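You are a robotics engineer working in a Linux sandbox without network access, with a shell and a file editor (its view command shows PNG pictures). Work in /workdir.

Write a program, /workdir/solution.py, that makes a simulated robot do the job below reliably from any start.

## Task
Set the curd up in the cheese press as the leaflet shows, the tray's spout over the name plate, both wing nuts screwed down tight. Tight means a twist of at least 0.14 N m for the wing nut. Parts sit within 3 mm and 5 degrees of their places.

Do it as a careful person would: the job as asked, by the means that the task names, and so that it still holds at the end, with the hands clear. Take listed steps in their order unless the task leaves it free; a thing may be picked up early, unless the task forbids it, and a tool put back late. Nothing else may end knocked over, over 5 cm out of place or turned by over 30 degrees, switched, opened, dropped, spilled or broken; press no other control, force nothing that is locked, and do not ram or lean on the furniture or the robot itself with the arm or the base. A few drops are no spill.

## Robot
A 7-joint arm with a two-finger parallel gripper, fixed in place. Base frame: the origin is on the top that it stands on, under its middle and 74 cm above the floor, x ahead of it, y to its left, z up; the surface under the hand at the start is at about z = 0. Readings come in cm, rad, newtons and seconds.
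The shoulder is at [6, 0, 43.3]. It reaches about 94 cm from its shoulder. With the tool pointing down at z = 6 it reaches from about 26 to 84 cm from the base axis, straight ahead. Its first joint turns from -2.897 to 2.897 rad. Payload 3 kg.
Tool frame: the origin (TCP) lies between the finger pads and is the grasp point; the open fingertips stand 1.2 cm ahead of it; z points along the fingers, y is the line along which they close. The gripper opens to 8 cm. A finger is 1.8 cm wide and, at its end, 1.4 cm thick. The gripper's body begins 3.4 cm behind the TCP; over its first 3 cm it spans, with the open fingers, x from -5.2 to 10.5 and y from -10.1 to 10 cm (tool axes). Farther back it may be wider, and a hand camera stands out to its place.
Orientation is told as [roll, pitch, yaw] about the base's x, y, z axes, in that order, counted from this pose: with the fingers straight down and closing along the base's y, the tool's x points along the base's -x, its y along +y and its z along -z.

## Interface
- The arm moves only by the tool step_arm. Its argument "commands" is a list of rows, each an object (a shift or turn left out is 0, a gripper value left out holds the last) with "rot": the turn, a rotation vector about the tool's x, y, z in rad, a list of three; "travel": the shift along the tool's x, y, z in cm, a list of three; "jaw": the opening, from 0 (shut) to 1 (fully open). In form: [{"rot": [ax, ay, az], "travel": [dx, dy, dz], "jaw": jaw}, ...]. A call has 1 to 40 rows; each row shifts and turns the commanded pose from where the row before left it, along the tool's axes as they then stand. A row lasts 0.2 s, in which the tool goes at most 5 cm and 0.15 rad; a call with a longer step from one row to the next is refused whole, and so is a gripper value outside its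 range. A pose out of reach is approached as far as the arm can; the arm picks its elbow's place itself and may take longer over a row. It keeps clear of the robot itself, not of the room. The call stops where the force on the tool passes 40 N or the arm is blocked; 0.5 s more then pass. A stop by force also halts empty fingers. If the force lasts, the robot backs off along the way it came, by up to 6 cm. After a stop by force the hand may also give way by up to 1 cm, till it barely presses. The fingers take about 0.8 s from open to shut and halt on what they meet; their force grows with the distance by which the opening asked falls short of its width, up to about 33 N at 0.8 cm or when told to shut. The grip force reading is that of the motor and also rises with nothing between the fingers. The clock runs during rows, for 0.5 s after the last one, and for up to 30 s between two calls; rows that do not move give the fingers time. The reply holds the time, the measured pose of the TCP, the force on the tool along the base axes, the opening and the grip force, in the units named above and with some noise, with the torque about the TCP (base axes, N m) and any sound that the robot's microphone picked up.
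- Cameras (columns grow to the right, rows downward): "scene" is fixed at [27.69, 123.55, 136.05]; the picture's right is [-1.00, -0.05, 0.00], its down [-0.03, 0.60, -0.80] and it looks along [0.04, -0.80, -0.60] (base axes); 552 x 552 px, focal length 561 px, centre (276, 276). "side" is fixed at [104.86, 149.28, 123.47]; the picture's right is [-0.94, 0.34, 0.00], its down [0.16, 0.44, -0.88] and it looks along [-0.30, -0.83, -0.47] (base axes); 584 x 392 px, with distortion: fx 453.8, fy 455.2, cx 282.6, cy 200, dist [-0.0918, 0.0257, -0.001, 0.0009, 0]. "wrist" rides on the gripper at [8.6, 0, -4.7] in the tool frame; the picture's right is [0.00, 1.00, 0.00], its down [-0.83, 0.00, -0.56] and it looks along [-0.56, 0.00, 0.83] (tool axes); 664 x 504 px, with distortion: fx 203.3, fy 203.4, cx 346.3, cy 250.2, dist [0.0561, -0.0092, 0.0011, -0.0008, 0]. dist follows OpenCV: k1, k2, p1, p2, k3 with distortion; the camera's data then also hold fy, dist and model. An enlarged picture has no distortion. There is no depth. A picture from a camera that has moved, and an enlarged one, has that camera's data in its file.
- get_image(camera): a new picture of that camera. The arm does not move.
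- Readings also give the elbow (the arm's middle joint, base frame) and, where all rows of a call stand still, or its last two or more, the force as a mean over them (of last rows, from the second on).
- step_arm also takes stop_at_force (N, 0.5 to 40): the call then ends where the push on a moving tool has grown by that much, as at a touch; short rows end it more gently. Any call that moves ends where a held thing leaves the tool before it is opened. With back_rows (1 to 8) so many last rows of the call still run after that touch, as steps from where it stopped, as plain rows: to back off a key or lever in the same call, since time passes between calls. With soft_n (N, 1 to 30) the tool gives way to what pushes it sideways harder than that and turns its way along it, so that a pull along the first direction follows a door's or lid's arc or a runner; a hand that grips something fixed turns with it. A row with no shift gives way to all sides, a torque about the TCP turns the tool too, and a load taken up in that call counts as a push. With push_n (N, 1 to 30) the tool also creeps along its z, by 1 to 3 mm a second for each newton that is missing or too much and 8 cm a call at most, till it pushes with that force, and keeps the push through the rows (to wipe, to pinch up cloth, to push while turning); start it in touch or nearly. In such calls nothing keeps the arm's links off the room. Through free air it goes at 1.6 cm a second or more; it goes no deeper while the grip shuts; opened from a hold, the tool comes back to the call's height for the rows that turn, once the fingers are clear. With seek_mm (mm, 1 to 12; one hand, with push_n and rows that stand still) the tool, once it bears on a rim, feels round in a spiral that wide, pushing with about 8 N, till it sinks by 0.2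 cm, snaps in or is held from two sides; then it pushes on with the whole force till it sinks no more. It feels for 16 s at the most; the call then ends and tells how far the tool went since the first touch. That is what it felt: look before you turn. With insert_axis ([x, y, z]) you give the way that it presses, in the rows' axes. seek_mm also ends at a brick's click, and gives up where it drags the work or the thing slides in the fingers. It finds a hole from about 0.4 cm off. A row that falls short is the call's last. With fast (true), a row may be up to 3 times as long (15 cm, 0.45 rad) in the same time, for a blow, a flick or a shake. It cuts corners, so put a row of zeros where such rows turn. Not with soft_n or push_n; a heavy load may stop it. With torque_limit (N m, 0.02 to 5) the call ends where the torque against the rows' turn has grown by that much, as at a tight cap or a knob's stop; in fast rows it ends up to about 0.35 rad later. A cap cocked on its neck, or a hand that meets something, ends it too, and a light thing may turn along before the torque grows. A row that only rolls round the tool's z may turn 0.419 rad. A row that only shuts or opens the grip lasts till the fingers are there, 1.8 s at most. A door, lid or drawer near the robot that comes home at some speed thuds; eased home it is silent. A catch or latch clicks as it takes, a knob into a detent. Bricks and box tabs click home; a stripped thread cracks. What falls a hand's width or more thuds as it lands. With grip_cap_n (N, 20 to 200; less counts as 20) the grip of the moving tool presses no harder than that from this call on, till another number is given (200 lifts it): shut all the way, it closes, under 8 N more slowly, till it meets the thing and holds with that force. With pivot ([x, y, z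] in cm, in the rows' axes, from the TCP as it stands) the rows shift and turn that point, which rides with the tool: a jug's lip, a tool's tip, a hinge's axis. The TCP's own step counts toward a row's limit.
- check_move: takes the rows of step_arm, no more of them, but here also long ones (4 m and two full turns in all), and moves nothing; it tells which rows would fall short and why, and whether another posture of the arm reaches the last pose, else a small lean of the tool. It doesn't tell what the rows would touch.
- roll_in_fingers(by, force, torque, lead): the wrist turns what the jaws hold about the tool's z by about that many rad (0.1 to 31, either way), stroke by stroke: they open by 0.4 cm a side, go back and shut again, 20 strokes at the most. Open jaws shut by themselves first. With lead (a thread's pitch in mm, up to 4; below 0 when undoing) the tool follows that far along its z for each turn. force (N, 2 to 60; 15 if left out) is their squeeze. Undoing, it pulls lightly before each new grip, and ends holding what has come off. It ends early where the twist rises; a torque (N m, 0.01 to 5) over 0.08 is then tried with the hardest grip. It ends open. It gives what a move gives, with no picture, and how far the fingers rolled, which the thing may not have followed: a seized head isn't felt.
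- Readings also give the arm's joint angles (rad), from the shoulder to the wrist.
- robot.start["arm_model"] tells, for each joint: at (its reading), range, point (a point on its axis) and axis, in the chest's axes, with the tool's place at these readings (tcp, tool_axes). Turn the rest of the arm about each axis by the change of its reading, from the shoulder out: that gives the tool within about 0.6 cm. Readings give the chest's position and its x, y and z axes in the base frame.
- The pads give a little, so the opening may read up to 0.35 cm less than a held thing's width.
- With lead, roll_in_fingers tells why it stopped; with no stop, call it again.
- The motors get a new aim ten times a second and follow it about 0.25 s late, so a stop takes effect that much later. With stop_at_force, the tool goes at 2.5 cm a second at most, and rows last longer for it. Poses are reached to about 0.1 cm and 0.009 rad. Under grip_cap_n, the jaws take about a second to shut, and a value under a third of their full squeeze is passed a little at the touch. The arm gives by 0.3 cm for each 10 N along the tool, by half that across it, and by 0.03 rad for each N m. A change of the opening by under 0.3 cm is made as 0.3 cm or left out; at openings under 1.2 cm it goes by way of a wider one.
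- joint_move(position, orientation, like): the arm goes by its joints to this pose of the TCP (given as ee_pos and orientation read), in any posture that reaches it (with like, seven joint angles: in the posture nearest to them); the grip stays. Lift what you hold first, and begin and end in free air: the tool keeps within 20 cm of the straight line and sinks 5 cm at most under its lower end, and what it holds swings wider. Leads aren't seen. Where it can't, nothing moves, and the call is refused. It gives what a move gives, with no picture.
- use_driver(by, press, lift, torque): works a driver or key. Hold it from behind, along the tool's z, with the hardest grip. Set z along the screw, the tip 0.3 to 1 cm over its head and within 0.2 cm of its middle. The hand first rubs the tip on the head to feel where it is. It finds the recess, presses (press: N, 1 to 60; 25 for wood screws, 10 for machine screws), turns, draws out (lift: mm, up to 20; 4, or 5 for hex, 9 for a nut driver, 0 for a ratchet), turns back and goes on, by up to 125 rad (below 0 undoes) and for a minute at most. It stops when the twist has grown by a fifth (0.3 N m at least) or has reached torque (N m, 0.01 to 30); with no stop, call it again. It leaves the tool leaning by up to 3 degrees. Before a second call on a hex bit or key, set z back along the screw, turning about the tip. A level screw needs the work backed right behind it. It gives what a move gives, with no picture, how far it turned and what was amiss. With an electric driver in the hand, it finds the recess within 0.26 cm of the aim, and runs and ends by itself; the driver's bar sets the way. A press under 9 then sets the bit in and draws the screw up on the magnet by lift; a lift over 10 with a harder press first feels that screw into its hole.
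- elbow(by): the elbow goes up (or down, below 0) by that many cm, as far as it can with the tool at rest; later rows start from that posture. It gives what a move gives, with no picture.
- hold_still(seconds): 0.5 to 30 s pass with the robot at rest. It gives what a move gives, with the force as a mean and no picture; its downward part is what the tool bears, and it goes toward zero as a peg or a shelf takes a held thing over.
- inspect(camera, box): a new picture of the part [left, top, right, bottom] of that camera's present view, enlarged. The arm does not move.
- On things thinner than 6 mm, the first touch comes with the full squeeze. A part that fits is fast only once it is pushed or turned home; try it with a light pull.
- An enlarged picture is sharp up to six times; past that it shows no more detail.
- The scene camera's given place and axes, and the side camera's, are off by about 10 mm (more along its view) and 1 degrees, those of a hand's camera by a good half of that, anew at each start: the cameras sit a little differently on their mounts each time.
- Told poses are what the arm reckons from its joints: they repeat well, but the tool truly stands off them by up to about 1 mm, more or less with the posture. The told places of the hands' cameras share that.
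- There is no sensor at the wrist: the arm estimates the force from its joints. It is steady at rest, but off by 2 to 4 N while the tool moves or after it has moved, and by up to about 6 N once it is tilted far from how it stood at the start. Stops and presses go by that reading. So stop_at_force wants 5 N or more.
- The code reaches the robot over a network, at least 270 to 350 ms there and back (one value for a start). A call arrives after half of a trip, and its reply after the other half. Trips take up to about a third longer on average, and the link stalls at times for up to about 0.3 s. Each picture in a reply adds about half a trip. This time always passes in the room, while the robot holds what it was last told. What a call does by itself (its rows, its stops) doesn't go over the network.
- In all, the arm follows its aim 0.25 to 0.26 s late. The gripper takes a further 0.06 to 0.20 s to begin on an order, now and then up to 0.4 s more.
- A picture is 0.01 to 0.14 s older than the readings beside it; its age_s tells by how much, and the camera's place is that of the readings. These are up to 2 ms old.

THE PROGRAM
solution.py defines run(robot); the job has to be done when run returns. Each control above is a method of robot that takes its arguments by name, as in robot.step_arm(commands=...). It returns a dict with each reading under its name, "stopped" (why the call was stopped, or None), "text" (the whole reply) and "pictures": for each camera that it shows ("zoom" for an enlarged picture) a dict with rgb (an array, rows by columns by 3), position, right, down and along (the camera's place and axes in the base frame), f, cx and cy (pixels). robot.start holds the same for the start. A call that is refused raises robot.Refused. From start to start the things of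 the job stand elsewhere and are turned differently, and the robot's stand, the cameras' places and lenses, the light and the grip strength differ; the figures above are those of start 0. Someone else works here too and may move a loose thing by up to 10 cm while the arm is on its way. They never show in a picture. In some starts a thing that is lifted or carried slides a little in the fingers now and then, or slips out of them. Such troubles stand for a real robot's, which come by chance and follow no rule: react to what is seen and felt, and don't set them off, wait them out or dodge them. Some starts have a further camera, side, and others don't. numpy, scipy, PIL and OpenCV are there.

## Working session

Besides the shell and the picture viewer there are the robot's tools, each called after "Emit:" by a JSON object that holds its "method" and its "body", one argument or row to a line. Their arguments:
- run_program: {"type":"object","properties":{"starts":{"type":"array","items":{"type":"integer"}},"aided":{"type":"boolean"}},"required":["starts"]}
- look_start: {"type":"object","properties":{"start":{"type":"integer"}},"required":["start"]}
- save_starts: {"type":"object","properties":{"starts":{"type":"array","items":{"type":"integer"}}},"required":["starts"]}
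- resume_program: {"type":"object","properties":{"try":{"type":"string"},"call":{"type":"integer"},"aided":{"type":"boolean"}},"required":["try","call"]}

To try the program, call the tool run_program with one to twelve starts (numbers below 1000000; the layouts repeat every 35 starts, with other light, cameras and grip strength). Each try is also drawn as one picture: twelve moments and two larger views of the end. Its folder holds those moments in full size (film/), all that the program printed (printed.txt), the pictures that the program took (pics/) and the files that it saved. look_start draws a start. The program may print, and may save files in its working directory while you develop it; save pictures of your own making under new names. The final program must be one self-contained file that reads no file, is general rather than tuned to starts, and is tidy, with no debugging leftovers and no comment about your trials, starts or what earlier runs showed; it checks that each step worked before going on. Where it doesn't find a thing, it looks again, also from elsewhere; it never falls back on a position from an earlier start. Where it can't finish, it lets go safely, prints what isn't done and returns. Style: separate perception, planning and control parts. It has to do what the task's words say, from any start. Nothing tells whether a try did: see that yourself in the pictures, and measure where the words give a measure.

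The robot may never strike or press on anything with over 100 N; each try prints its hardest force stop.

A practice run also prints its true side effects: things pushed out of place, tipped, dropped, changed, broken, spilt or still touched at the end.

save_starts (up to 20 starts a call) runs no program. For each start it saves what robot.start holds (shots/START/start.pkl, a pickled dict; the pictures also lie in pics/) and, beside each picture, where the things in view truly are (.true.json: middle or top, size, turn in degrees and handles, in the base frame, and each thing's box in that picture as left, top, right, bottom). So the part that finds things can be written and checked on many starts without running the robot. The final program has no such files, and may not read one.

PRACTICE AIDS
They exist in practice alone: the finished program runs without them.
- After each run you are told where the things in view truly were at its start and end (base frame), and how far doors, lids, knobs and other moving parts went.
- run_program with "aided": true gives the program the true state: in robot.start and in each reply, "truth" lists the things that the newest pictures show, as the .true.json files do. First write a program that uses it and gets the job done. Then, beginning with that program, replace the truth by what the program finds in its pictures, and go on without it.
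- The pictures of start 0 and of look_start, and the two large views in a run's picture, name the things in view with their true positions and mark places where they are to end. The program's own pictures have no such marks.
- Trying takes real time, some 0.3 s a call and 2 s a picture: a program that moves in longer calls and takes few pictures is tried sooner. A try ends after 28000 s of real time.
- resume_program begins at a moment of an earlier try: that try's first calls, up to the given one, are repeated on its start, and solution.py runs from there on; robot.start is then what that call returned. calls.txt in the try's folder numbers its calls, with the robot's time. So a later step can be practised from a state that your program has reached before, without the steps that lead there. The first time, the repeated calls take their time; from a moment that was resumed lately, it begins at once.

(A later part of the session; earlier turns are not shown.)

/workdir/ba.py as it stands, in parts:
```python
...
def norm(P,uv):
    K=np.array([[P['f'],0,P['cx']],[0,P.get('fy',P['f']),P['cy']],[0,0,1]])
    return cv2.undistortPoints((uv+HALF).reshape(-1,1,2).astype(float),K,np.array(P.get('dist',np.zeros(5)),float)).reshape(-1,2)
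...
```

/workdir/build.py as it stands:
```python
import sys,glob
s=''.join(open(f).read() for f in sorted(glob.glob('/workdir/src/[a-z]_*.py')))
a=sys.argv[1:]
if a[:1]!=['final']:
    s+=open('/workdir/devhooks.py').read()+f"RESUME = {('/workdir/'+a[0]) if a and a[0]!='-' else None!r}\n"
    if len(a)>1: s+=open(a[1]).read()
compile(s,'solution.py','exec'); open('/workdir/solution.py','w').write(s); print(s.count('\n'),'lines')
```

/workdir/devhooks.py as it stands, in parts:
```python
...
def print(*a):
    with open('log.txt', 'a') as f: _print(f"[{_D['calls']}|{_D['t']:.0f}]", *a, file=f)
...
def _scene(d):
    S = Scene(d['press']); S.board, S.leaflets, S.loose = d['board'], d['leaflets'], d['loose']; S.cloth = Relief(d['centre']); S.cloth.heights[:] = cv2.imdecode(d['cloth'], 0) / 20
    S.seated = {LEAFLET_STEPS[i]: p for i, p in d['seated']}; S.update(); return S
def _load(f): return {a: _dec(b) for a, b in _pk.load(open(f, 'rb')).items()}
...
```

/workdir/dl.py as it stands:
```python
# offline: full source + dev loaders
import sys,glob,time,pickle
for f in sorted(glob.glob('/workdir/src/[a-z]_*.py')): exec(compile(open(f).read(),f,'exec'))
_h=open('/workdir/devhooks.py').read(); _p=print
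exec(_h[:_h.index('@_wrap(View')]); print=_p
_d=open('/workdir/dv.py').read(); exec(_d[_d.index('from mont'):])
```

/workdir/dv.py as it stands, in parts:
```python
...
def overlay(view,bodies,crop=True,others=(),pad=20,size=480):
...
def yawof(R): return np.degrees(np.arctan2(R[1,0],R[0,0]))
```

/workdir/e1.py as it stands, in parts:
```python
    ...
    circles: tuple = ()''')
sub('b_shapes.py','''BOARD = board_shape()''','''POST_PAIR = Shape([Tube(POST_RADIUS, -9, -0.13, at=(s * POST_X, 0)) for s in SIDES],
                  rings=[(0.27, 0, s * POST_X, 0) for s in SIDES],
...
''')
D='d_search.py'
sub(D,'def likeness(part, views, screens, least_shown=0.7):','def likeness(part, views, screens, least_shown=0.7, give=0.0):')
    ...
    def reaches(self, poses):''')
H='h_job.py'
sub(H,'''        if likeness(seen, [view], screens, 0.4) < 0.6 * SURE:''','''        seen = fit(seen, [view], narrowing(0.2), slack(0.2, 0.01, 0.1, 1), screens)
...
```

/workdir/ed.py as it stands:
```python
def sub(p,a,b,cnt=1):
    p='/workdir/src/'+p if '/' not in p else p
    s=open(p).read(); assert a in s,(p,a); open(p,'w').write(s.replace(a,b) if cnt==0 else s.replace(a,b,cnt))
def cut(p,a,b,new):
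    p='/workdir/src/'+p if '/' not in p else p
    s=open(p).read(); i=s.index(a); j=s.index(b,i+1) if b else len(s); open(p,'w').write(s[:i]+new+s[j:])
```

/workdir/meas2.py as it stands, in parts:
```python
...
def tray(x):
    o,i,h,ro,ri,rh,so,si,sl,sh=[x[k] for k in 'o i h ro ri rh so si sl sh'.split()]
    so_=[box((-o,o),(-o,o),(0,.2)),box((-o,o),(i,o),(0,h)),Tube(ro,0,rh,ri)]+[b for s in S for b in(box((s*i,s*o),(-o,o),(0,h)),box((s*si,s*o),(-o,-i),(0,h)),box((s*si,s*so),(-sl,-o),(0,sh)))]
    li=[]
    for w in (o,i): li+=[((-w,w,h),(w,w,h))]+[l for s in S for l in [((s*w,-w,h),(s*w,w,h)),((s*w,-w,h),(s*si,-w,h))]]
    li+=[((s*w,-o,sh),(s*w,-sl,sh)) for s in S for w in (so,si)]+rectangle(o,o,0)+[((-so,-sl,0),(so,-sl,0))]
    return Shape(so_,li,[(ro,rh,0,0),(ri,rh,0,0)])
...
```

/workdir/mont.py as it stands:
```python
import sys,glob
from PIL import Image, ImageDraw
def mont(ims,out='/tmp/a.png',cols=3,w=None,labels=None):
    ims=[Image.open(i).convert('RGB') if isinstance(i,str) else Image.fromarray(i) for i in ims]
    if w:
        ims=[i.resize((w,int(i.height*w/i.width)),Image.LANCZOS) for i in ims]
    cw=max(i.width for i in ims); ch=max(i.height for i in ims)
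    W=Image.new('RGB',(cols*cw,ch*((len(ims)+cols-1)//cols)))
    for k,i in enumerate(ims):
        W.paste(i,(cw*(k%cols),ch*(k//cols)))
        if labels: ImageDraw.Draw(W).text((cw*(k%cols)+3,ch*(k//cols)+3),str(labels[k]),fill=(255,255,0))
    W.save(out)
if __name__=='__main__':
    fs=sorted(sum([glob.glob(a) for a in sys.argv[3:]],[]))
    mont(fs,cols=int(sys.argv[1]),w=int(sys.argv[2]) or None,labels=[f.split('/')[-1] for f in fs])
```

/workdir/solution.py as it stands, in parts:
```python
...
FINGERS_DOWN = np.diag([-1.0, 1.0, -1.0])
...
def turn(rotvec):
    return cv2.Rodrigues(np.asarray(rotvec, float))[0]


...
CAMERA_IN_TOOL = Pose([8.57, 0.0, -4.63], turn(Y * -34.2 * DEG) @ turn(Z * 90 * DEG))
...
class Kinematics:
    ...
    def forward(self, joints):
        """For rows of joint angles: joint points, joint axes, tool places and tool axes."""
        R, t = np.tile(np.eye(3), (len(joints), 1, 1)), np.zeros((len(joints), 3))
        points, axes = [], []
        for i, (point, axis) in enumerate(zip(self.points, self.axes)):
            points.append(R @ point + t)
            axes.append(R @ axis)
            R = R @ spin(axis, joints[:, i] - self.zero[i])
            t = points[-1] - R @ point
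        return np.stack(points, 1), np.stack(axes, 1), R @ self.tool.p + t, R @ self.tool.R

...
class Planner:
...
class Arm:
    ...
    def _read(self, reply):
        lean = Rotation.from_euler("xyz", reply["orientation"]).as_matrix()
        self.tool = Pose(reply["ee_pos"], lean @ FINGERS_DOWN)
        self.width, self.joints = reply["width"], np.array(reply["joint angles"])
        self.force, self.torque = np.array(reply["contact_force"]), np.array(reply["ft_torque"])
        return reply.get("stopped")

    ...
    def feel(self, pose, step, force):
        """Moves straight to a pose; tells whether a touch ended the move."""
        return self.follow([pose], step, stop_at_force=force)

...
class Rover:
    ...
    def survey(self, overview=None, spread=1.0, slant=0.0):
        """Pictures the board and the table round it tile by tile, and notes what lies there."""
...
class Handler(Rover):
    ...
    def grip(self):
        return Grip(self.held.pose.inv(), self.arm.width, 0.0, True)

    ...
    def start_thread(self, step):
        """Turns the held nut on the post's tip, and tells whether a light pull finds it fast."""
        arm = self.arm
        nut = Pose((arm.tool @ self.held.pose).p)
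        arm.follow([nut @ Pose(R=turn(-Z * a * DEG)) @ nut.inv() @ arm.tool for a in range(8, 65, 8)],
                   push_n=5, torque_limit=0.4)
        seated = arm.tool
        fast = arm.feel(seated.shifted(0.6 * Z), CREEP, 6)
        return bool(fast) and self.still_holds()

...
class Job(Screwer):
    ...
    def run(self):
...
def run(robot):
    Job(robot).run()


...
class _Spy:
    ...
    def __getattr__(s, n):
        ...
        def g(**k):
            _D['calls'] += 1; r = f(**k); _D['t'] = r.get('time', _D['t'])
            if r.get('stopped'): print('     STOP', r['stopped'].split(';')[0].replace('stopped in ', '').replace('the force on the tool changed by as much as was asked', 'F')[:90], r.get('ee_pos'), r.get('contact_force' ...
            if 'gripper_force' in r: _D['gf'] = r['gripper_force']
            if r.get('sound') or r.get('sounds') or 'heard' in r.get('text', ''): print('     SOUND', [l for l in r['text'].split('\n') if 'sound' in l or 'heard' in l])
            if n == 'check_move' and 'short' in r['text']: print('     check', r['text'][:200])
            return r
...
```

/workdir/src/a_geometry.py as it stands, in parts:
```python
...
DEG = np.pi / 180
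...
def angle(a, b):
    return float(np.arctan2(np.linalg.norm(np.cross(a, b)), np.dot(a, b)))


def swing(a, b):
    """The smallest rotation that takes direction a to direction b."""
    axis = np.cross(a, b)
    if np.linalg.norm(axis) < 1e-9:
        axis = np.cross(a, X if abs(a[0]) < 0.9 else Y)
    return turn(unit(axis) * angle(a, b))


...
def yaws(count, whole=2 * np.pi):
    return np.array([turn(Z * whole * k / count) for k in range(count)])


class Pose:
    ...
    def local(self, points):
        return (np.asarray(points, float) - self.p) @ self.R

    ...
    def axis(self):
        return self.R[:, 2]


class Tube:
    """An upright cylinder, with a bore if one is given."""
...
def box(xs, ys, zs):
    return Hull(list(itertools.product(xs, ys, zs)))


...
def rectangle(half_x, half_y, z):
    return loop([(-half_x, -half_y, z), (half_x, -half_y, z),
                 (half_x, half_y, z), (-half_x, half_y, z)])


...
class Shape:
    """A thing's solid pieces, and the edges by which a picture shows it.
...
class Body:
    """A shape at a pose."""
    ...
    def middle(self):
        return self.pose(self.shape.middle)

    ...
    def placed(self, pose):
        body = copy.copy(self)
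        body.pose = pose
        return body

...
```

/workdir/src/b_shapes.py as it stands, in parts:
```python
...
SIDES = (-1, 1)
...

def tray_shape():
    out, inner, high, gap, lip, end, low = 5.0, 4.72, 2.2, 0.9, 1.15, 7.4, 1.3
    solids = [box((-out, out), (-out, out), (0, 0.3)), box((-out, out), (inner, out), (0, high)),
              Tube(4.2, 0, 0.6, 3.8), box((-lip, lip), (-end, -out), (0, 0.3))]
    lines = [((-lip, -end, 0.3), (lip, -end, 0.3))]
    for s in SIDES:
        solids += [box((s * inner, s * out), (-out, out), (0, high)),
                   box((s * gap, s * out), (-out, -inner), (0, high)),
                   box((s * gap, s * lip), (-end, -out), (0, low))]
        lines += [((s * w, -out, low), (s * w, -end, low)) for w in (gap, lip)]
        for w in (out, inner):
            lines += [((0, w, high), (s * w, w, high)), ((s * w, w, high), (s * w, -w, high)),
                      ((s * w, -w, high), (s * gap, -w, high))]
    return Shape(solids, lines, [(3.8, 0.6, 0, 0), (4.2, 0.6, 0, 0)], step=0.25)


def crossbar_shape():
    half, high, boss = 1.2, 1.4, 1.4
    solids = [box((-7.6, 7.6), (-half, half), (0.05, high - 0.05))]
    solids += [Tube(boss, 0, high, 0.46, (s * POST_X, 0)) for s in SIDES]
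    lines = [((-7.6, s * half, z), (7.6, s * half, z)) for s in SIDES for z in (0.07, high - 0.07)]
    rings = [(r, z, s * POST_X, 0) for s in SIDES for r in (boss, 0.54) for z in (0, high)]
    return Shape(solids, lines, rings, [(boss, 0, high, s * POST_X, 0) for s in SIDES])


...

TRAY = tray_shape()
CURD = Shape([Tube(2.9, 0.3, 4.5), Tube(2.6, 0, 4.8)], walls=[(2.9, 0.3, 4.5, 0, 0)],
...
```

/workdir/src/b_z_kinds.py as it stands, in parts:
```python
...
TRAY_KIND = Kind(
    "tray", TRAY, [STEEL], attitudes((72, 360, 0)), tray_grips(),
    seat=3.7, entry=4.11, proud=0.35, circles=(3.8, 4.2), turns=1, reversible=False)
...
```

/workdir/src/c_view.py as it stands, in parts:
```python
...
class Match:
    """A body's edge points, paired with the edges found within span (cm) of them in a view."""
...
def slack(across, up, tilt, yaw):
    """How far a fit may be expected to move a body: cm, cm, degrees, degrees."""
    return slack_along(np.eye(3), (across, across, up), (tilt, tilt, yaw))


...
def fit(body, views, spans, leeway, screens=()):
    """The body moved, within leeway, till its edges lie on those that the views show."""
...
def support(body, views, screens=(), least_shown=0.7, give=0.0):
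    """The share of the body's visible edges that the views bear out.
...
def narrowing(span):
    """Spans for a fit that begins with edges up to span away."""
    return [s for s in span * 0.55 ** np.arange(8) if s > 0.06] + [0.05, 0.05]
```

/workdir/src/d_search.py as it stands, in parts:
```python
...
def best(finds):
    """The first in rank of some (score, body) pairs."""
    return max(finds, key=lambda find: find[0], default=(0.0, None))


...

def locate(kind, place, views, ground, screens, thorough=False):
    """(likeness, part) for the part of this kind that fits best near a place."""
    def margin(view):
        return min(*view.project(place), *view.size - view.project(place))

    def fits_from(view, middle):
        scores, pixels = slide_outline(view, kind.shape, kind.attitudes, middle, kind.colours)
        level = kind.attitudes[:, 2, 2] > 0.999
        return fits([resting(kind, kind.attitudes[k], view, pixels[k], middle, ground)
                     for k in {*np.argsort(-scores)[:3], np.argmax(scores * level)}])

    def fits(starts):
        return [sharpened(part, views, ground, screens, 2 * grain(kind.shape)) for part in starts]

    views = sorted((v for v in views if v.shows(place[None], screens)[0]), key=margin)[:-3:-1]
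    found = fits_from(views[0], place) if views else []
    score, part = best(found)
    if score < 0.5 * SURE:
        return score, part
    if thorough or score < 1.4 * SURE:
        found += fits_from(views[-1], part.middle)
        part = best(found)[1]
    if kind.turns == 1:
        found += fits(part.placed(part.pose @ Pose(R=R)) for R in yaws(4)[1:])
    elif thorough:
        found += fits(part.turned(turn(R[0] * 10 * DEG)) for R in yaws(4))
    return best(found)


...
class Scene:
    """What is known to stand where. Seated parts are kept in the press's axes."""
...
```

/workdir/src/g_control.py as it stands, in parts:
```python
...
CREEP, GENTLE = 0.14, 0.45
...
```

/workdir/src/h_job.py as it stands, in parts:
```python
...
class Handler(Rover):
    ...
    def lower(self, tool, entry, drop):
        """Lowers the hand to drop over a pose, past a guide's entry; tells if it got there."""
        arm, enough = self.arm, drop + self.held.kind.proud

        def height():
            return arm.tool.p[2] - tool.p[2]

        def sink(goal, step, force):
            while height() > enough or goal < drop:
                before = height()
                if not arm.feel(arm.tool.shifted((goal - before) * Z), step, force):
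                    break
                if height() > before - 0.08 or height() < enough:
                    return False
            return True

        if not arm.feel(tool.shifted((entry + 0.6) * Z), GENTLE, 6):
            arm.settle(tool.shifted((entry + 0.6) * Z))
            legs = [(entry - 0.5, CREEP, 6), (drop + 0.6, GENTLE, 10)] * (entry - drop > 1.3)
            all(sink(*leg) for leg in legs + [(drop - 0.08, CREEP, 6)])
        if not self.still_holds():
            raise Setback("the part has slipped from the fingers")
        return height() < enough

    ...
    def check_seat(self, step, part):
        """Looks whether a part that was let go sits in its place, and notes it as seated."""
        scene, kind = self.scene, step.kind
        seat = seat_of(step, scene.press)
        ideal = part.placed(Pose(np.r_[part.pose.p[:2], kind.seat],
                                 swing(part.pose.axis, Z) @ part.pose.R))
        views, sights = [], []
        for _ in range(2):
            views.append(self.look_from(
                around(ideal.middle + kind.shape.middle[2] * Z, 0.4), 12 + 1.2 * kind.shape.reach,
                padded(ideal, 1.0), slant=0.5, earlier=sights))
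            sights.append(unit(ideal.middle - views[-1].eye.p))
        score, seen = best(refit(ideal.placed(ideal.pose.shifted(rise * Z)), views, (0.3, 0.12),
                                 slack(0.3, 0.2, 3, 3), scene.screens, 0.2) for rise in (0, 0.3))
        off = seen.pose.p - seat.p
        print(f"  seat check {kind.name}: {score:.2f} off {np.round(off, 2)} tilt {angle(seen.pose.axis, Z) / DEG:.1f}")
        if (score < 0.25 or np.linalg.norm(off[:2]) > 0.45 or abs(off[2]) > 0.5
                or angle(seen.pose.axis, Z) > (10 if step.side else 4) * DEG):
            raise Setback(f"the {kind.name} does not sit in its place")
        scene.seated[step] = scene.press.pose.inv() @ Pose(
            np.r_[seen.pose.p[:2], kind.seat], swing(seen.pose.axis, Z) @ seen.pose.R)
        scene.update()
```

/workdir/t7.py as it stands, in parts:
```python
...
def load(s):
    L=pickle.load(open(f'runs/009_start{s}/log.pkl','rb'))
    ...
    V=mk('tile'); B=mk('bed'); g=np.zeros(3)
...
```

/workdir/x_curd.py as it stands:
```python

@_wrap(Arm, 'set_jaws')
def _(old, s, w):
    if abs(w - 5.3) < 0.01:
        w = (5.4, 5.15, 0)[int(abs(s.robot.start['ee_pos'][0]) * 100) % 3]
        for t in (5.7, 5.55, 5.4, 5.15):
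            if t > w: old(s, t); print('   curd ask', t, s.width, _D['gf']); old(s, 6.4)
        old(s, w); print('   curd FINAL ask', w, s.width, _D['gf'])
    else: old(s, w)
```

```bash
cd /workdir && for s in 5 7; do grep -v "^ *File\|^    \|^$" runs/011_start$s/log.txt | cut -c1-200 | head -9; done; python3 mont.py 3 500 runs/011_start5/ov_*exam* runs/011_start7/ov_*exam* $(ls runs/011_start5/ov_*hand* | sed -n '1p;$p')  $(ls runs/011_start7/ov_*hand* | sed -n '1p;$p')
```

```text
[20|33] SURVEY ['tra[-20.   7.]', 'cur[-30.   0.]', 'mou[-18.  -7.]', 'fol[-25. -19.]', 'blo[33. 18.]', 'cro[  4. -16.]', 'spr[16. -2.]', 'spr[ 5. 10.]', 'was[24.  1.]', 'was[17.  1.]', 'win[25.  7.]'
[24|51] press [24.01 46.44  0.03] -89.97 0.71
[24|51] STEP tray 0 cpu 12
[28|62]  exam tray at [-20.02   9.19   2.13] axis [-0. -0.  1.] [0.55, 0.68]
[28|62]   plan seat=True 0.6+0.6 tilt 10>10 lean 0 grip [-4.86 -3.3   2.04] w 0.3 cpu 1
[37|82]   hand 0.67 d [-0.01 -0.01  0.09] rot [ 0.1  0.4 -0.1] w 0.29
[39|91]   hand 0.60 d [-0.01  0.01  0.01] rot [0.3 0.  0.2] w 0.29
[39|91]   seat shift [-0.    0.08  0.  ]
[43|97] ~~~~~^^^^^^
[21|41] SURVEY ['tra[-20.   7.]', 'cur[-33.  -1.]', 'mou[-16. -16.]', 'fol[-37. -16.]', 'blo[33. 10.]', 'cro[ -0. -13.]', 'spr[-7. 12.]', 'spr[ 9. 16.]', 'was[24.  1.]', 'was[17.  1.]', 'win[30. -8.]'
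[25|62] press [56.97  8.82  0.02] -135.12 0.66
[25|62] STEP tray 0 cpu 15
[29|72]  exam tray at [-18.83   7.95   2.27] axis [-0. -0.  1.] [0.47, 0.59]
[29|72]   plan seat=True 0.4+0.2 tilt 10>10 lean 0 grip [-0.1   4.86  2.04] w 0.3 cpu 1
[38|90]   hand 0.59 d [ 0.02 -0.01  0.02] rot [ 0.  -0.2  0.1] w 0.27
[40|97]   hand 0.51 d [0.01 0.03 0.05] rot [ 0.   0.5 -0.1] w 0.27
[40|97]   seat shift [-0.01  0.1   0.  ]
[41|100] ~~~~~^^^^^^
```

View /tmp/a.png

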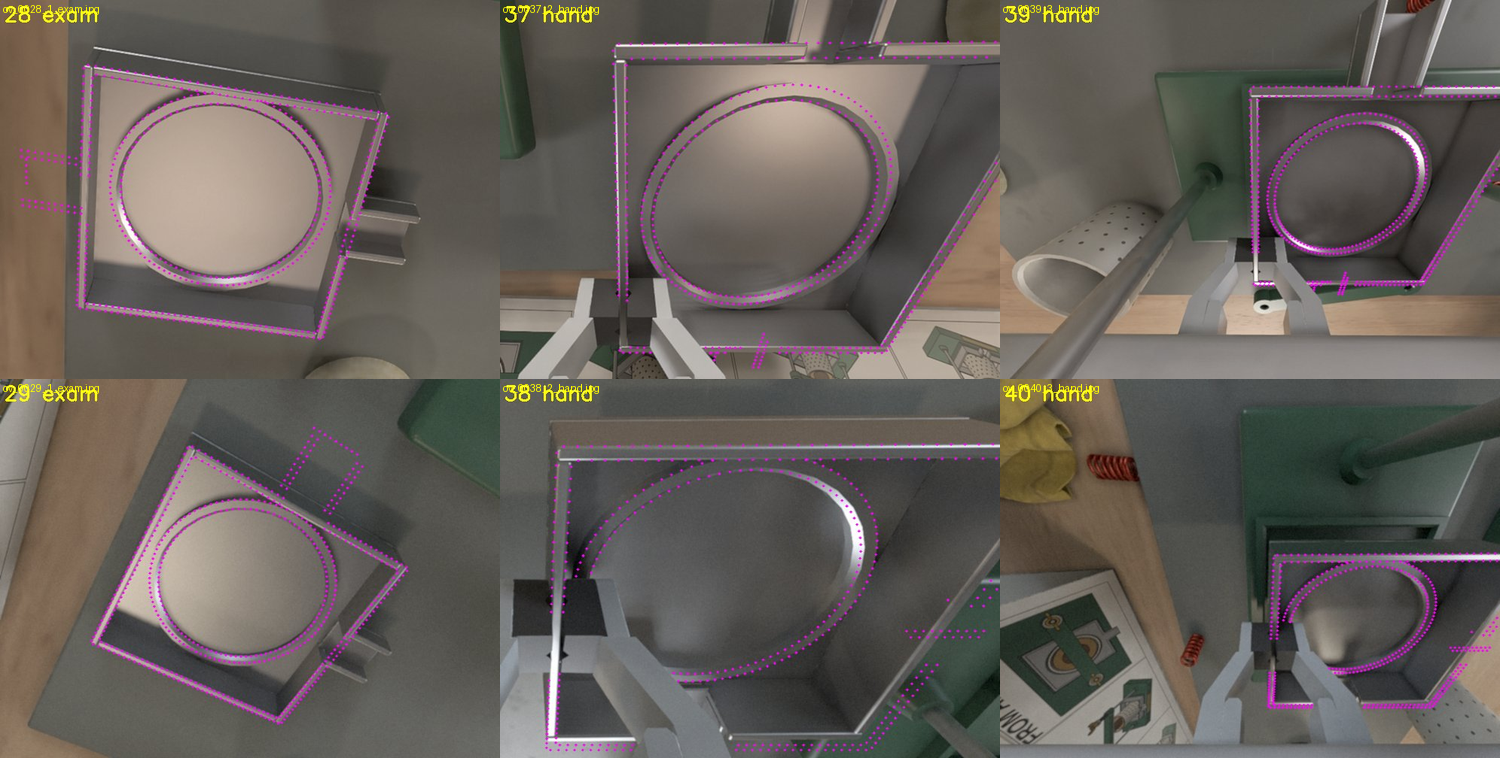

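```bash
cd /workdir && cat > e2.py <<'E'
from ed import *
B='b_shapes.py'
cut(B,'def tray_shape','def crossbar_shape','''def tray_shapes():
    """The whole tray, and the tray as its spout alone shows it."""
    out, inner, high, gap, lip, end, low, floor = 5.0, 4.72, 2.2, 0.9, 1.15, 7.4, 1.3, 0.4
    solids = [box((-out, out), (-out, out), (0, floor)), box((-out, out), (inner, out), (0, high)),
              Tube(4.2, 0, 0.6, 3.8), box((-lip, lip), (-end, -out), (0, floor))]
    spout, walls = [((-gap, -end, floor), (gap, -end, floor))], []
    for s in SIDES:
        solids += [box((s * inner, s * out), (-out, out), (0, high)),
                   box((s * gap, s * out), (-out, -inner), (0, high)),
                   box((s * gap, s * lip), (-end, -out), (0, low))]
        spout += [((s * w, -out, z), (s * w, -end, z))
                  for w, z in ((gap, low), (lip, low), (gap, floor))]
        for w in (out, inner):
            walls += [((0, w, high), (s * w, w, high)), ((s * w, w, high), (s * w, -w, high)),
                      ((s * w, -w, high), (s * gap, -w, high))]
    return (Shape(solids, walls + spout, [(3.8, 0.6, 0, 0), (4.2, 0.6, 0, 0)], step=0.25),
            Shape(solids, spout, step=0.12))


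''')
sub(B,'TRAY = tray_shape()','TRAY, SPOUT = tray_shapes()')
D='d_search.py'
sub(D,'''def locate(kind''','''def by_its_spout(tray, views, screens):
    """(support, tray), turned by quarters till its spout lies where the views show one."""
    turned = [tray.placed(tray.pose @ Pose(R=R)) for R in yaws(4)]
    return best((support(Body(SPOUT, t.pose), views, screens, give=0.12), t) for t in turned)


def locate(kind''')
sub(D,'''    if kind.turns == 1:
        found += fits(part.placed(part.pose @ Pose(R=R)) for R in yaws(4)[1:])
    elif thorough:''','''    if kind is TRAY_KIND:
        return best(fits([by_its_spout(part, views, screens)[1]]))
    if thorough:''')
H='h_job.py'
sub(H,'''            legs = [(entry - 0.5, CREEP, 6), (drop + 0.6, GENTLE, 10)] * (entry - drop > 1.3)
            all(sink(*leg) for leg in legs + [(drop - 0.08, CREEP, 6)])
''','''            if entry - drop < 1.3 or (sink(entry - 0.5, CREEP, 6) and sink(drop + 0.6, GENTLE, 10)):
                sink(drop - 0.08, CREEP, 6)
''')
sub(H,'''        off = seen.pose.p - seat.p
''','''        off = seen.pose.p - seat.p
        if kind is TRAY_KIND:
            spout_side = by_its_spout(seen, views, scene.screens)[1].pose.R[:, 1]
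            score *= angle(spout_side, seat.R[:, 1]) < 4 * DEG
''')
E
python3 e2.py; cat > t13.py <<'E'
exec(open('/workdir/dl.py').read())
ims=[]
for f in sorted(glob.glob('runs/01[01]_start*/exam_*.pkl'))+['runs/010_start6/check_298.pkl','runs/010_start0/check_76.pkl']:
    d=_load(f); p=d['part']
    if p.kind is not TRAY_KIND: continue
    V=d['views']; S=_scene(d); S.seated={}
    sc,q=locate(TRAY_KIND,p.middle,V,Scene(S.press).ground,S.screens,True)
    print(f[5:], round(sc,2), S.press.pose.local(q.pose.p), round(yawof(S.press.pose.R.T@q.pose.R),1), [round(float(support(Body(SPOUT,q.pose@Pose(R=R)),V,S.screens,give=.12)),2) for R in yaws(4)])
    b=fit(Body(SPOUT,q.pose),[V[-1]],narrowing(.12),slack(.12,.01,.1,.3))
    ims.append(overlay(V[-1],[b],size=260,pad=25))
mont(ims[:12],cols=6)
E
OMP_NUM_THREADS=1 python3 t13.py
```

```text
010_start0/exam_28.pkl 0.64 [-20.02   7.98   1.03] 0.0 [0.45, 0.02, 0.06, 0.03]
010_start0/exam_53.pkl 0.65 [-20.07  -1.63   1.09] -0.3 [0.45, 0.05, 0.02, 0.02]
010_start6/exam_140.pkl 0.62 [-24.11   6.23   0.89] -0.1 [0.41, 0.02, 0.01, 0.02]
010_start6/exam_234.pkl 0.6 [-24.13   6.03   0.95] -0.6 [0.58, 0.04, 0.01, 0.02]
010_start6/exam_259.pkl 0.62 [-18.93   1.92   1.13] -0.6 [0.44, 0.02, 0.01, 0.01]
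010_start6/exam_28.pkl 0.61 [-19.83   8.2    1.04] -0.1 [0.59, 0.01, 0.01, 0.01]
010_start6/exam_49.pkl 0.59 [-19.79   8.13   0.86] -0.1 [0.42, 0.01, 0.02, 0.01]
011_start0/exam_28.pkl 0.64 [-20.     7.99   1.03] 0.0 [0.48, 0.02, 0.07, 0.03]
011_start2/exam_28.pkl 0.63 [-20.1    7.87   1.  ] -0.2 [0.31, 0.04, 0.03, 0.03]
011_start3/exam_28.pkl 0.67 [-19.99   8.04   1.07] 0.0 [0.47, 0.04, 0.03, 0.04]
011_start5/exam_28.pkl 0.65 [-20.02   7.99   1.03] -0.1 [0.36, 0.01, 0.01, 0.01]
011_start7/exam_29.pkl 0.61 [-20.03   7.96   1.17] -0.2 [0.44, 0.03, 0.03, 0.03]
011_start9/exam_28.pkl 0.64 [-20.01   7.93   1.2 ] -0.1 [0.49, 0.06, 0.04, 0.06]
010_start6/check_298.pkl 0.59 [ 0.07 -0.03  3.45] 0.5 [0.33, 0.07, 0.01, 0.11]
010_start0/check_76.pkl 0.72 [-0.04 -0.03  3.53] 0.1 [0.39, 0.07, 0.03, 0.08]
```

View /tmp/a.png

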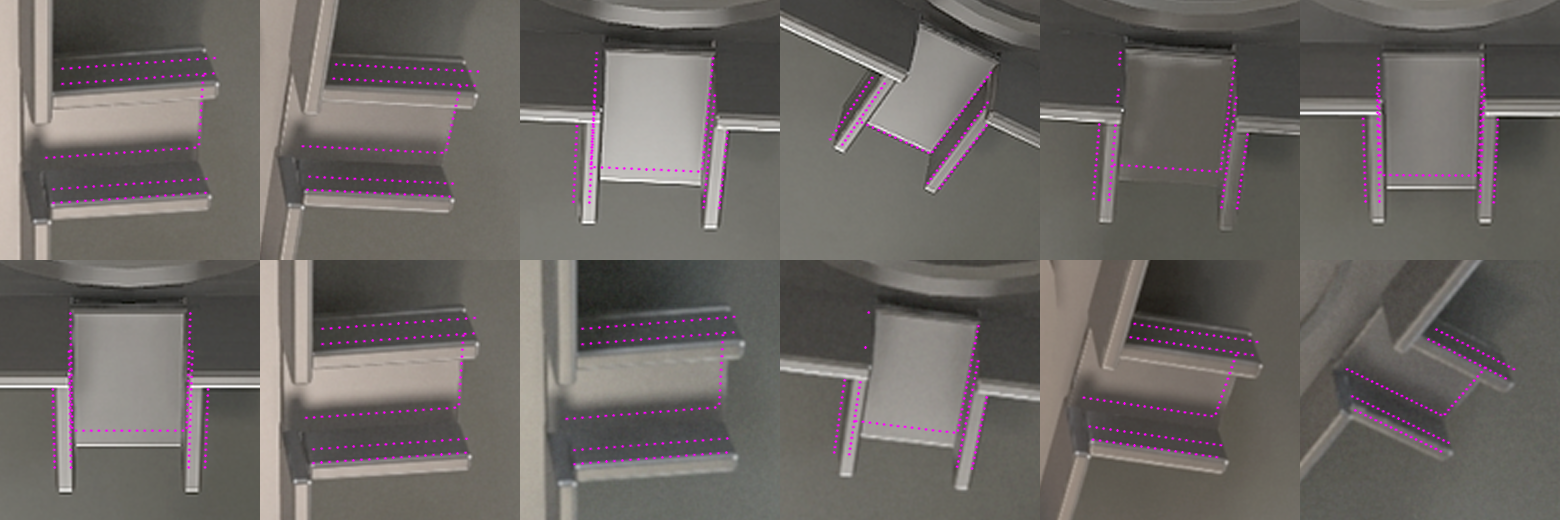

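```bash
cd /workdir && cat > t14.py <<'E'
exec(open('/workdir/dl.py').read())
data=[]
for f in sorted(glob.glob('runs/01[01]_start*/exam_*.pkl')):
    d=_load(f); p=d['part']
    if p.kind is not TRAY_KIND: continue
    V=d['views']; S=_scene(d)
    q=by_its_spout(p,V,[])[1]; q=q.placed(Pose(np.r_[q.pose.p[:2],1.2],swing(q.pose.axis,Z)@q.pose.R))
    for v in V: data.append((v,fit(q,[v],narrowing(.3),slack(.3,.001,.01,1)).pose))
def scan(name,mk,A,Bs):
    r=np.array([[np.mean([sum((m.trust*np.exp(-.5*(m.offset/1.0)**2)))/max(len(m.trust),8) for v,P in data for m in [Match(v,Body(Shape([Tube(.01,-9,-8)] if False else TRAY.solids[:1],step=.3,**mk(a,b)),P),.08)]]) for b in Bs] for a in A])
    t=r.copy(); o=[]
    for _ in range(3):
        i,j=np.unravel_index(t.argmax(),t.shape); o.append(f"({A[i]:.2f},{Bs[j]:.2f}):{t[i,j]:.2f}"); t[max(i-2,0):i+3,max(j-3,0):j+4]=0
    print(name,*o)
scan('wall',lambda a,b:dict(lines=rectangle(a,a,b)),np.arange(4.6,5.1,.04),np.arange(1.9,2.35,.08))
scan('ring',lambda a,b:dict(rings=[(a,b,0,0)]),np.arange(3.6,4.35,.04),np.arange(.4,1.0,.08))
scan('lip',lambda a,b:dict(lines=[((s*a,-5.2,b),(s*a,-7.3,b)) for s in SIDES]),np.arange(.7,1.25,.04),np.arange(.4,2.3,.1))
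scan('end',lambda a,b:dict(lines=[((-.7,-a,b),(.7,-a,b))]),np.arange(7.1,7.9,.05),np.arange(.4,1.0,.1))
E
OMP_NUM_THREADS=1 python3 t14.py
```

```text
wall (5.00,2.14):0.59 (4.72,2.22):0.58 (4.88,1.90):0.50
ring (3.76,0.64):0.59 (3.92,0.80):0.51 (4.24,0.80):0.51
lip (1.10,1.70):0.64 (0.78,1.70):0.60 (0.98,0.50):0.47
end (7.40,0.50):0.31 (7.30,0.90):0.31 (7.55,0.50):0.20
```

```bash
cd /workdir && cat > e3.py <<'E'
from ed import *
B='b_shapes.py'
sub(B,'5.0, 4.72, 2.2, 0.9, 1.15, 7.4, 1.3, 0.4','5.0, 4.72, 2.18, 0.79, 1.1, 7.4, 1.7, 0.45')
sub(B,'Tube(4.2, 0, 0.6, 3.8)','Tube(4.2, 0, 0.78, 3.85)')
sub(B,'''    return (Shape(solids, walls + spout, [(3.8, 0.6, 0, 0), (4.2, 0.6, 0, 0)], step=0.25),
            Shape(solids, spout, step=0.12))''','''    rings = [(3.76, 0.64, 0, 0), (3.92, 0.8, 0, 0), (4.24, 0.8, 0, 0)]
    return Shape(solids, walls + spout, rings, step=0.25), Shape(solids, spout, step=0.12)''')
E
python3 e3.py; OMP_NUM_THREADS=1 python3 t13.py | cut -c1-100
cat > mock.py <<'E'
# kinematic mock with stubbed vision: catches plain code errors in the control part.  usage: mock.py survey.pkl start
import sys,os,pickle,glob
os.makedirs('/tmp/mock',exist_ok=True); os.chdir('/tmp/mock')
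if os.path.exists('log.txt'): os.remove('log.txt')
exec(open('/workdir/solution.py').read())
st=pickle.load(open(f'/workdir/shots/{sys.argv[2]}/start.pkl','rb')); d=_load('/workdir/'+sys.argv[1])
class Rob:
    class Refused(Exception): pass
    def __init__(s): s.start=st; s.T=Pose(st['ee_pos'],Rotation.from_euler('xyz',st['orientation']).as_matrix()@FINGERS_DOWN); s.w=8; s.t=0; s.n=0
    def rep(s,stop=None): return {'ee_pos':s.T.p.round(2).tolist(),'orientation':Rotation.from_matrix(s.T.R@FINGERS_DOWN).as_euler('xyz').tolist(),'width':s.w,'joint angles':[0]*7,'contact_force':[0,0,0],'ft_torque':[0,0,.3*(s.w<3)],'stopped':stop,'time':s.t,'gripper_force':0,'text':''}
    def step_arm(s,commands,**o):
        assert 1<=len(commands)<=40; import json; json.dumps(commands); json.dumps(o)
        for r in commands:
            a,t=np.array(r.get('rot',[0,0,0])),np.array(r.get('travel',[0,0,0])); s.t+=.2
            assert np.linalg.norm(t)<=5 and np.linalg.norm(a)<=(.419 if not a[:2].any() and not t.any() else .15),r
            s.T=s.T@Pose(t,turn(a))
            if 'jaw' in r:
                assert 0<=r['jaw']<=1; s.w=max(8*r['jaw'],G.get('w',0) if r['jaw']*8<G.get('w',0) else 0)
        if 'torque_limit' in o and 'push_n' not in o and abs(commands[1]['rot'][2])<.2:
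            s.n+=1
            if s.n>9: return s.rep('torque')
        if G.get('pull') and 'stop_at_force' in o: G['pull']=0; return s.rep('force')
        if 'push_n' in o: G['pull']=1
        return s.rep()
    def hold_still(s,seconds): return s.rep()
    def check_move(s,commands): return {'text':'every row is in reach'}
    def inspect(s,**k): return {'pictures':{'zoom':s.get_image()['pictures']['wrist']}}
    def get_image(s,**k):
        R=s.T.R@CAMERA_IN_TOOL.R; return {'pictures':{'wrist':{**{a:b for a,b in st['pictures']['wrist'].items() if a!='dist'},'right':R[:,0],'down':R[:,1],'along':R[:,2]}}}
G={}
_ov=_dump=lambda *a,**k:None
fit=lambda b,*a,**k:b; support=lambda *a,**k:.8; likeness=lambda *a,**k:.8; locate=lambda kind,place,*a,**k:(.8,min((p for p in J[0].scene.loose if p.kind is kind),key=lambda p:np.linalg.norm(p.middle-place)))
by_its_spout=lambda t,*a:(.5,t); sharpened=lambda p,*a,**k:(.8,p); J=[]
def prep(s): J.append(s); s.scene=_scene(d); s.planner=Planner(s.kinematics,s.scene)
Job.prepare=prep
Scene.note_loose_parts=lambda *a:None
_pu=Handler.pick_up
def pu(s,kind,pick,*a,**k): G['w']=pick.grip.width; return _pu(s,kind,pick,*a,**k)
Handler.pick_up=pu
_lg=Handler.let_go
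def lg(s,*a,**k): G['w']=0; return _lg(s,*a,**k)
Handler.let_go=lg
if len(sys.argv)>3: exec(open('/workdir/'+sys.argv[3]).read())
run(Rob())
E
python3 build.py - x_curd.py && OMP_NUM_THREADS=1 python3 mock.py runs/010_start6/survey_41.pkl 6; grep -v "hand 0\|seat shift\|exam\|lower True\|seat check" /tmp/mock/log.txt | cut -c1-150 | tail -42 | awk 'NR<12||NR>30'
```

```text
010_start0/exam_28.pkl 0.76 [-20.01   7.99   1.09] -0.0 [0.68, 0.03, 0.05, 0.03]
010_start0/exam_53.pkl 0.77 [-20.08  -1.63   1.2 ] -0.3 [0.7, 0.05, 0.03, 0.02]
010_start6/exam_140.pkl 0.67 [-24.09   6.25   0.89] -0.0 [0.61, 0.03, 0.01, 0.02]
010_start6/exam_234.pkl 0.6 [-24.16   6.27   1.16] -0.8 [0.58, 0.03, 0.02, 0.02]
010_start6/exam_259.pkl 0.65 [-18.92   1.93   1.13] -0.5 [0.31, 0.02, 0.01, 0.01]
010_start6/exam_28.pkl 0.67 [-19.82   8.22   1.17] -0.4 [0.59, 0.01, 0.01, 0.01]
010_start6/exam_49.pkl 0.63 [-19.77   8.14   0.89] 0.1 [0.65, 0.01, 0.02, 0.01]
011_start0/exam_28.pkl 0.75 [-19.99   8.     1.09] -0.1 [0.68, 0.02, 0.05, 0.03]
011_start2/exam_28.pkl 0.74 [-20.1    7.81   1.16] 0.1 [0.65, 0.04, 0.03, 0.04]
011_start3/exam_28.pkl 0.76 [-19.97   8.1    1.18] -0.4 [0.68, 0.04, 0.03, 0.03]
011_start5/exam_28.pkl 0.78 [-20.01   7.99   1.14] -0.2 [0.72, 0.01, 0.01, 0.01]
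011_start7/exam_29.pkl 0.74 [-20.03   7.97   1.19] -0.3 [0.72, 0.04, 0.03, 0.03]
011_start9/exam_28.pkl 0.76 [-20.02   7.95   1.2 ] -0.0 [0.66, 0.07, 0.06, 0.06]
010_start6/check_298.pkl 0.64 [ 0.06 -0.04  3.54] 0.8 [0.4, 0.05, 0.03, 0.12]
010_start0/check_76.pkl 0.8 [-0.06  0.    3.55] 0.4 [0.56, 0.06, 0.04, 0.09]
2538 lines
GiveUp('the wing nut could not be seated')
[1535|1643]   plan seat=False 1.7+0.2 tilt 0>0 lean 90 grip [0.44 0.72 1.25] w 3.8 cpu 2
[1554|1661]   plan seat=False 1.7+0.2 tilt 0>0 lean 90 grip [0.44 0.72 1.25] w 3.8 cpu 2
[1573|1679]   plan seat=False 1.7+0.2 tilt 0>0 lean 90 grip [0.44 0.72 1.25] w 3.8 cpu 2
[1592|1696]   plan seat=False 1.7+0.2 tilt 0>0 lean 90 grip [0.44 0.72 1.25] w 3.8 cpu 2
[1611|1714] wing nut: it was not brought into a good grip
[1624|1729] SURVEY ['win[29.  9.]']
[1628|1732] press [34.08 41.55  0.01] -89.51 0.8
[1632|1739]   plan seat=False 1.6+0.1 tilt 0>0 lean 90 grip [0.65 1.09 1.34] w 3.5 cpu 2
[1651|1758]   plan seat=False 1.7+0.2 tilt 0>0 lean 90 grip [0.44 0.72 1.25] w 3.8 cpu 2
[1670|1779]   plan seat=False 1.7+0.2 tilt 0>0 lean 90 grip [0.44 0.72 1.25] w 3.8 cpu 2
[1689|1796]   plan seat=False 1.7+0.2 tilt 0>0 lean 90 grip [0.44 0.72 1.25] w 3.8 cpu 2
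The above exception was the direct cause of the following exception:

Traceback (most recent call last):
  File "<string>", line 2526, in _
  File "<string>", line 2384, in run
  File "<string>", line 2377, in run
  File "<string>", line 2447, in <lambda>
  File "<string>", line 2515, in _
  File "<string>", line 2337, in carry_out
GiveUp: the wing nut could not be seated

[1920|2070] END cpu 176
```

```bash
cd /workdir && python3 - <<'E'
from ed import *
sub('/workdir/mock.py',"def lg(s,*a,**k): G['w']=0; return _lg(s,*a,**k)","def lg(s,*a,**k):\n    G['w']=0; p=_lg(s,*a,**k)\n    return p if p.pose.axis[2]>.99 else p.placed(Pose(np.r_[p.middle[:2],1.2]))")
E
OMP_NUM_THREADS=1 python3 mock.py runs/010_start6/survey_41.pkl 6; grep -v "hand 0\|seat shift\|exam\|lower True\|seat check" /tmp/mock/log.txt | cut -c1-120 | awk '/RUNDOWN -1/{f=1} f' | awk 'NR<8||/TIGHT|END|Error/'; tail -3 /tmp/mock/log.txt | cut -c1-120
```

```text
[340|386] RUNDOWN -1
[347|393]   nut -1 z 18.10 d [ 0. -0.  0.] dyaw -0 sup 0.80 q [0 0 0 0 0 0 0]
[350|396]    stroke -1 z 18.07 twist 0.30 False left -0 T 0.3 F [0 0 0] w 1.95 gf 0
[353|401]    stroke -1 z 18.01 twist 0.30 False left -0 T 0.3 F [0 0 0] w 1.95 gf 0
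[356|405]    stroke -1 z 17.95 twist 0.30 False left 0 T 0.3 F [0 0 0] w 1.95 gf 0
[360|410]    stroke -1 z 17.89 twist 0.30 False left -0 T 0.3 F [0 0 0] w 1.95 gf 0
[363|415]    stroke -1 z 17.82 twist 0.30 False left 0 T 0.3 F [0 0 0] w 1.95 gf 0
[437|502] TIGHTEN
[524|652] END cpu 21
[518|648]    stroke 1 z 17.19 twist 0.30 True left 0 T 0.3 F [0 0 0] w 1.95 gf 0
[522|651]   nut 1 z 17.19 d [0. 0. 0.] dyaw 0 sup 0.80 q [0 0 0 0 0 0 0]
[524|652] END cpu 21
```

Emit:
{"method": "run_program", "body": {
  "starts": [0,2,5,7]
}}

```text
start 0: the program ran to its end; ended at 3634 s after 1787 calls; force stops 0; side effects: none; picture: runs/012_start0/film.png
truly, at the start (base frame, cm): whey tray middle [68.8, 11.1, 2.3], turned -135.0 degrees; drained curd middle [76.2, 19.4, 3.6], turned -150.0 degrees; cheese mould middle [50.8, 20.9, 4.5], turned 159.0 degrees; follower disc middle [58.8, 37.9, 2.5], turned -91.0 degrees; pressure block middle [59.8, -13.0, 1.4], turned -163.0 degrees; press crossbar middle [37.5, 12.7, 1.9], turned -82.0 degrees; press spring middle [43.4, -12.7, 2.6], turned -99.0 degrees; thick washer middle [38.5, -11.0, 2.3], turned -135.0 degrees; press spring middle [44.0, -22.1, 2.6], turned -79.0 degrees; thick washer middle [33.6, -15.9, 2.3], turned -135.0 degrees; wing nut middle [22.3, -17.3, 2.1], turned 25.0 degrees; wing nut middle [25.5, -10.6, 2.3], turned -135.0 degrees; cheese press bed middle [49.9, 1.8, 9.7], turned -135.0 degrees; grey dairy board middle [48.4, 3.2, 1.3], turned -135.0 degrees; yellow t-shirt middle [57.5, -28.5, 3.2], its own corners (two of the hem, then the upper outer ends) [[53.0, -24.4, 0.2], [57.2, -27.8, 0.1], [52.8, -38.0, 0.1], [59.4, -19.4, 0.1]], the middle of its top edge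 [62.7, -35.0, 0.3], 19% lying open; cheese press leaflet middle [86.8, 2.8, 13.3], turned -135.0 degrees
truly, at the end (base frame, cm): whey tray middle [49.0, 2.5, 4.8], turned -135.0 degrees; drained curd middle [49.6, 1.7, 6.5], turned -117.0 degrees; cheese mould middle [49.9, 1.7, 7.4], turned -96.0 degrees; follower disc middle [49.8, 1.8, 10.5], turned -46.0 degrees; pressure block middle [49.7, 1.8, 11.3], turned 131.0 degrees; press crossbar middle [49.9, 1.7, 13.4], turned -135.0 degrees; wing nut middle [55.7, 25.8, 2.0], turned -90.0 degrees; cheese press bed middle [49.8, 1.8, 9.7], turned -135.0 degrees; grey dairy board middle [48.4, 3.2, 1.3], turned -135.0 degrees; cheese press leaflet middle [86.8, 2.8, 13.3], turned -135.0 degrees; small gift board middle [76.0, 42.1, -16.9], turned -135.0 degrees
GiveUp('the wing nut could not be seated')

start 2: the program ran to its end; ended at 650 s after 292 calls; force stops 0; side effects: none; picture: runs/012_start2/film.png
truly, at the start (base frame, cm): whey tray middle [68.8, 11.1, 2.3], turned -135.0 degrees; drained curd middle [71.2, 25.4, 3.6], turned -125.0 degrees; cheese mould middle [57.8, 18.0, 4.5], turned -24.0 degrees; follower disc middle [50.7, 33.7, 1.6], turned -121.0 degrees; pressure block middle [46.2, -26.6, 1.8], turned 58.0 degrees; press crossbar middle [36.6, 12.7, 1.9], turned 25.0 degrees; press spring middle [48.5, -12.7, 2.6], turned 145.0 degrees; thick washer middle [38.5, -11.0, 2.3], turned -135.0 degrees; press spring middle [58.5, -2.2, 2.6], turned 144.0 degrees; thick washer middle [33.6, -15.9, 2.3], turned -135.0 degrees; wing nut middle [27.8, -11.8, 2.1], turned 32.0 degrees; wing nut middle [21.1, -16.8, 2.1], turned -127.0 degrees; cheese press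 bed middle [49.9, 1.8, 9.7], turned -135.0 degrees; grey dairy board middle [48.4, 3.2, 1.3], turned -135.0 degrees
truly, at the end (base frame, cm): whey tray middle [49.0, 2.6, 4.8], turned -135.0 degrees; drained curd middle [71.4, 25.6, 3.6], turned -128.0 degrees; cheese mould middle [57.8, 18.0, 4.5], turned -24.0 degrees; follower disc middle [50.7, 33.7, 1.6], turned -121.0 degrees; pressure block middle [46.2, -26.6, 1.8], turned 58.0 degrees; press crossbar middle [36.6, 12.7, 1.9], turned 25.0 degrees; wing nut middle [28.1, -11.7, 2.0], turned 32.0 degrees; wing nut middle [21.2, -16.6, 2.0], turned -127.0 degrees; gingerbread roof middle [50.2, 33.2, -12.2], turned -135.0 degrees; small gift board middle [76.0, 42.1, -16.9], turned -135.0 degrees; bramble jelly jar middle [64.3, 46.7, -12.9], turned -135.0 degrees; cheese press leaflet middle [87.4, -2.5, 13.3], turned -135.0 degrees; cheese press bed middle [49.9, 1.8, 9.7], turned -135.0 degrees; grey dairy board middle [48.4, 3.2, 1.3], turned -135.0 degrees; medlar jelly jar middle [72.5, 54.8, -12.9], turned -135.0 degrees; small gherkin jar middle [73.1, 23.3, -34.2], turned -135.0 degrees
GiveUp('the curd could not be seated')

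start 5: the program ran to its end; ended at 539 s after 213 calls; force stops 0; side effects: cp curd broken; picture: runs/012_start5/film.png
truly, at the start (base frame, cm): whey tray middle [30.8, 66.5, 2.3], turned -90.0 degrees; drained curd middle [24.1, 76.7, 3.6], turned -76.0 degrees; cheese mould middle [16.9, 64.2, 4.5], turned -117.0 degrees; follower disc middle [5.4, 71.5, 2.7], turned -139.0 degrees; pressure block middle [42.3, 13.7, 1.4], turned 48.0 degrees; press crossbar middle [7.9, 42.4, 1.9], turned -77.0 degrees; press spring middle [34.2, 41.6, 2.6], turned 122.0 degrees; thick washer middle [25.0, 29.5, 2.3], turned -90.0 degrees; press spring middle [21.7, 30.1, 2.6], turned 84.0 degrees; thick washer middle [25.0, 22.5, 2.3], turned -90.0 degrees; wing nut middle [30.9, 21.2, 2.1], turned 169.0 degrees; wing nut middle [15.5, 20.5, 2.3], turned -90.0 degrees; cheese press bed middle [24.0, 46.5, 9.7], turned -90.0 degrees; yellow t-shirt middle [50.8, 30.5, 3.2], its own corners (two of the hem, then the upper outer ends) [[44.7, 30.2, 0.2], [50.1, 30.7, 0.1], [54.2, 20.4, 0.1], [45.8, 38.3, 0.1]], the middle of its top edge [59.1, 29.6, 0.3], 19% lying open; grey dairy board middle [22.0, 46.5, 1.3], turned -90.0 degrees; cheese press leaflet middle [50.9, 67.9, 13.3], turned -92.0 degrees
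truly, at the end (base frame, cm): whey tray middle [22.8, 46.5, 4.8], turned -89.0 degrees; drained curd middle [24.1, 76.7, 3.6], turned -72.0 degrees; cheese mould middle [16.9, 64.2, 4.5], turned -117.0 degrees; follower disc middle [5.4, 71.5, 2.7], turned -139.0 degrees; pressure block middle [42.3, 13.7, 1.4], turned 48.0 degrees; press crossbar middle [7.9, 42.4, 1.9], turned -77.0 degrees; press spring middle [34.2, 41.6, 2.6], turned 122.0 degrees; thick washer middle [25.0, 29.5, 2.3], turned -90.0 degrees; press spring middle [21.7, 30.1, 2.6], turned 84.0 degrees; thick washer middle [25.0, 22.5, 2.3], turned -90.0 degrees; wing nut middle [31.2, 21.1, 2.0], turned 169.0 degrees; wing nut middle [15.5, 20.5, 2.3], turned -90.0 degrees; cheese press leaflet middle [50.9, 67.9, 13.3], turned -92.0 degrees; cheese press bed middle [24.0, 46.5, 9.7], turned -90.0 degrees; grey dairy board middle [22.0, 46.5, 1.3], turned -90.0 degrees
GiveUp('the curd could not be seated')

start 7: the program ran to its end; ended at 623 s after 282 calls; force stops 0; side effects: none; picture: runs/012_start7/film.png
truly, at the start (base frame, cm): whey tray middle [75.9, 18.2, 2.3], turned -135.0 degrees; drained curd middle [79.5, 33.3, 3.6], turned 34.0 degrees; cheese mould middle [57.2, 31.3, 4.5], turned -24.0 degrees; follower disc middle [72.1, 46.2, 1.6], turned -123.0 degrees; pressure block middle [40.8, -21.1, 2.6], turned 142.0 degrees; press crossbar middle [47.4, 18.4, 1.9], turned -135.0 degrees; press spring middle [70.6, 5.3, 2.6], turned -102.0 degrees; thick washer middle [45.6, -3.9, 2.3], turned -135.0 degrees; press spring middle [61.8, -8.5, 0.8], turned 41.0 degrees; thick washer middle [40.7, -8.8, 2.3], turned -135.0 degrees; wing nut middle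 [42.6, 20.1, 2.1], turned -129.0 degrees; wing nut middle [30.1, -6.3, 2.1], turned 50.0 degrees; cheese press bed middle [56.9, 8.8, 9.7], turned -135.0 degrees; grey dairy board middle [55.5, 10.3, 1.3], turned -135.0 degrees; yellow t-shirt middle [64.5, -21.5, 3.2], its own corners (two of the hem, then the upper outer ends) [[60.1, -17.3, 0.2], [64.2, -20.7, 0.1], [59.8, -30.9, 0.1], [66.5, -12.4, 0.1]], the middle of its top edge [69.8, -28.0, 0.3], 19% lying open
truly, at the end (base frame, cm): whey tray middle [56.2, 9.7, 4.8], turned -135.0 degrees; drained curd middle [73.0, 29.4, 3.6], turned 59.0 degrees; cheese mould middle [57.2, 31.3, 4.5], turned -24.0 degrees; follower disc middle [72.1, 46.2, 1.6], turned -123.0 degrees; pressure block middle [40.8, -21.1, 2.6], turned 142.0 degrees; press crossbar middle [47.4, 18.4, 1.9], turned -135.0 degrees; press spring middle [70.6, 5.3, 2.6], turned -102.0 degrees; thick washer middle [45.6, -3.9, 2.3], turned -135.0 degrees; press spring middle [61.8, -8.5, 0.8], turned 41.0 degrees; thick washer middle [40.7, -8.8, 2.3], turned -135.0 degrees; wing nut middle [42.8, 20.3, 2.0], turned -128.0 degrees; wing nut middle [30.3, -6.1, 2.0], turned 50.0 degrees; cheese press bed middle [56.9, 8.8, 9.7], turned -135.0 degrees; grey dairy board middle [55.5, 10.3, 1.3], turned -135.0 degrees; cheese press leaflet middle [91.0, 4.2, 13.3], turned -131.0 degrees
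GiveUp('the curd could not be seated')
```

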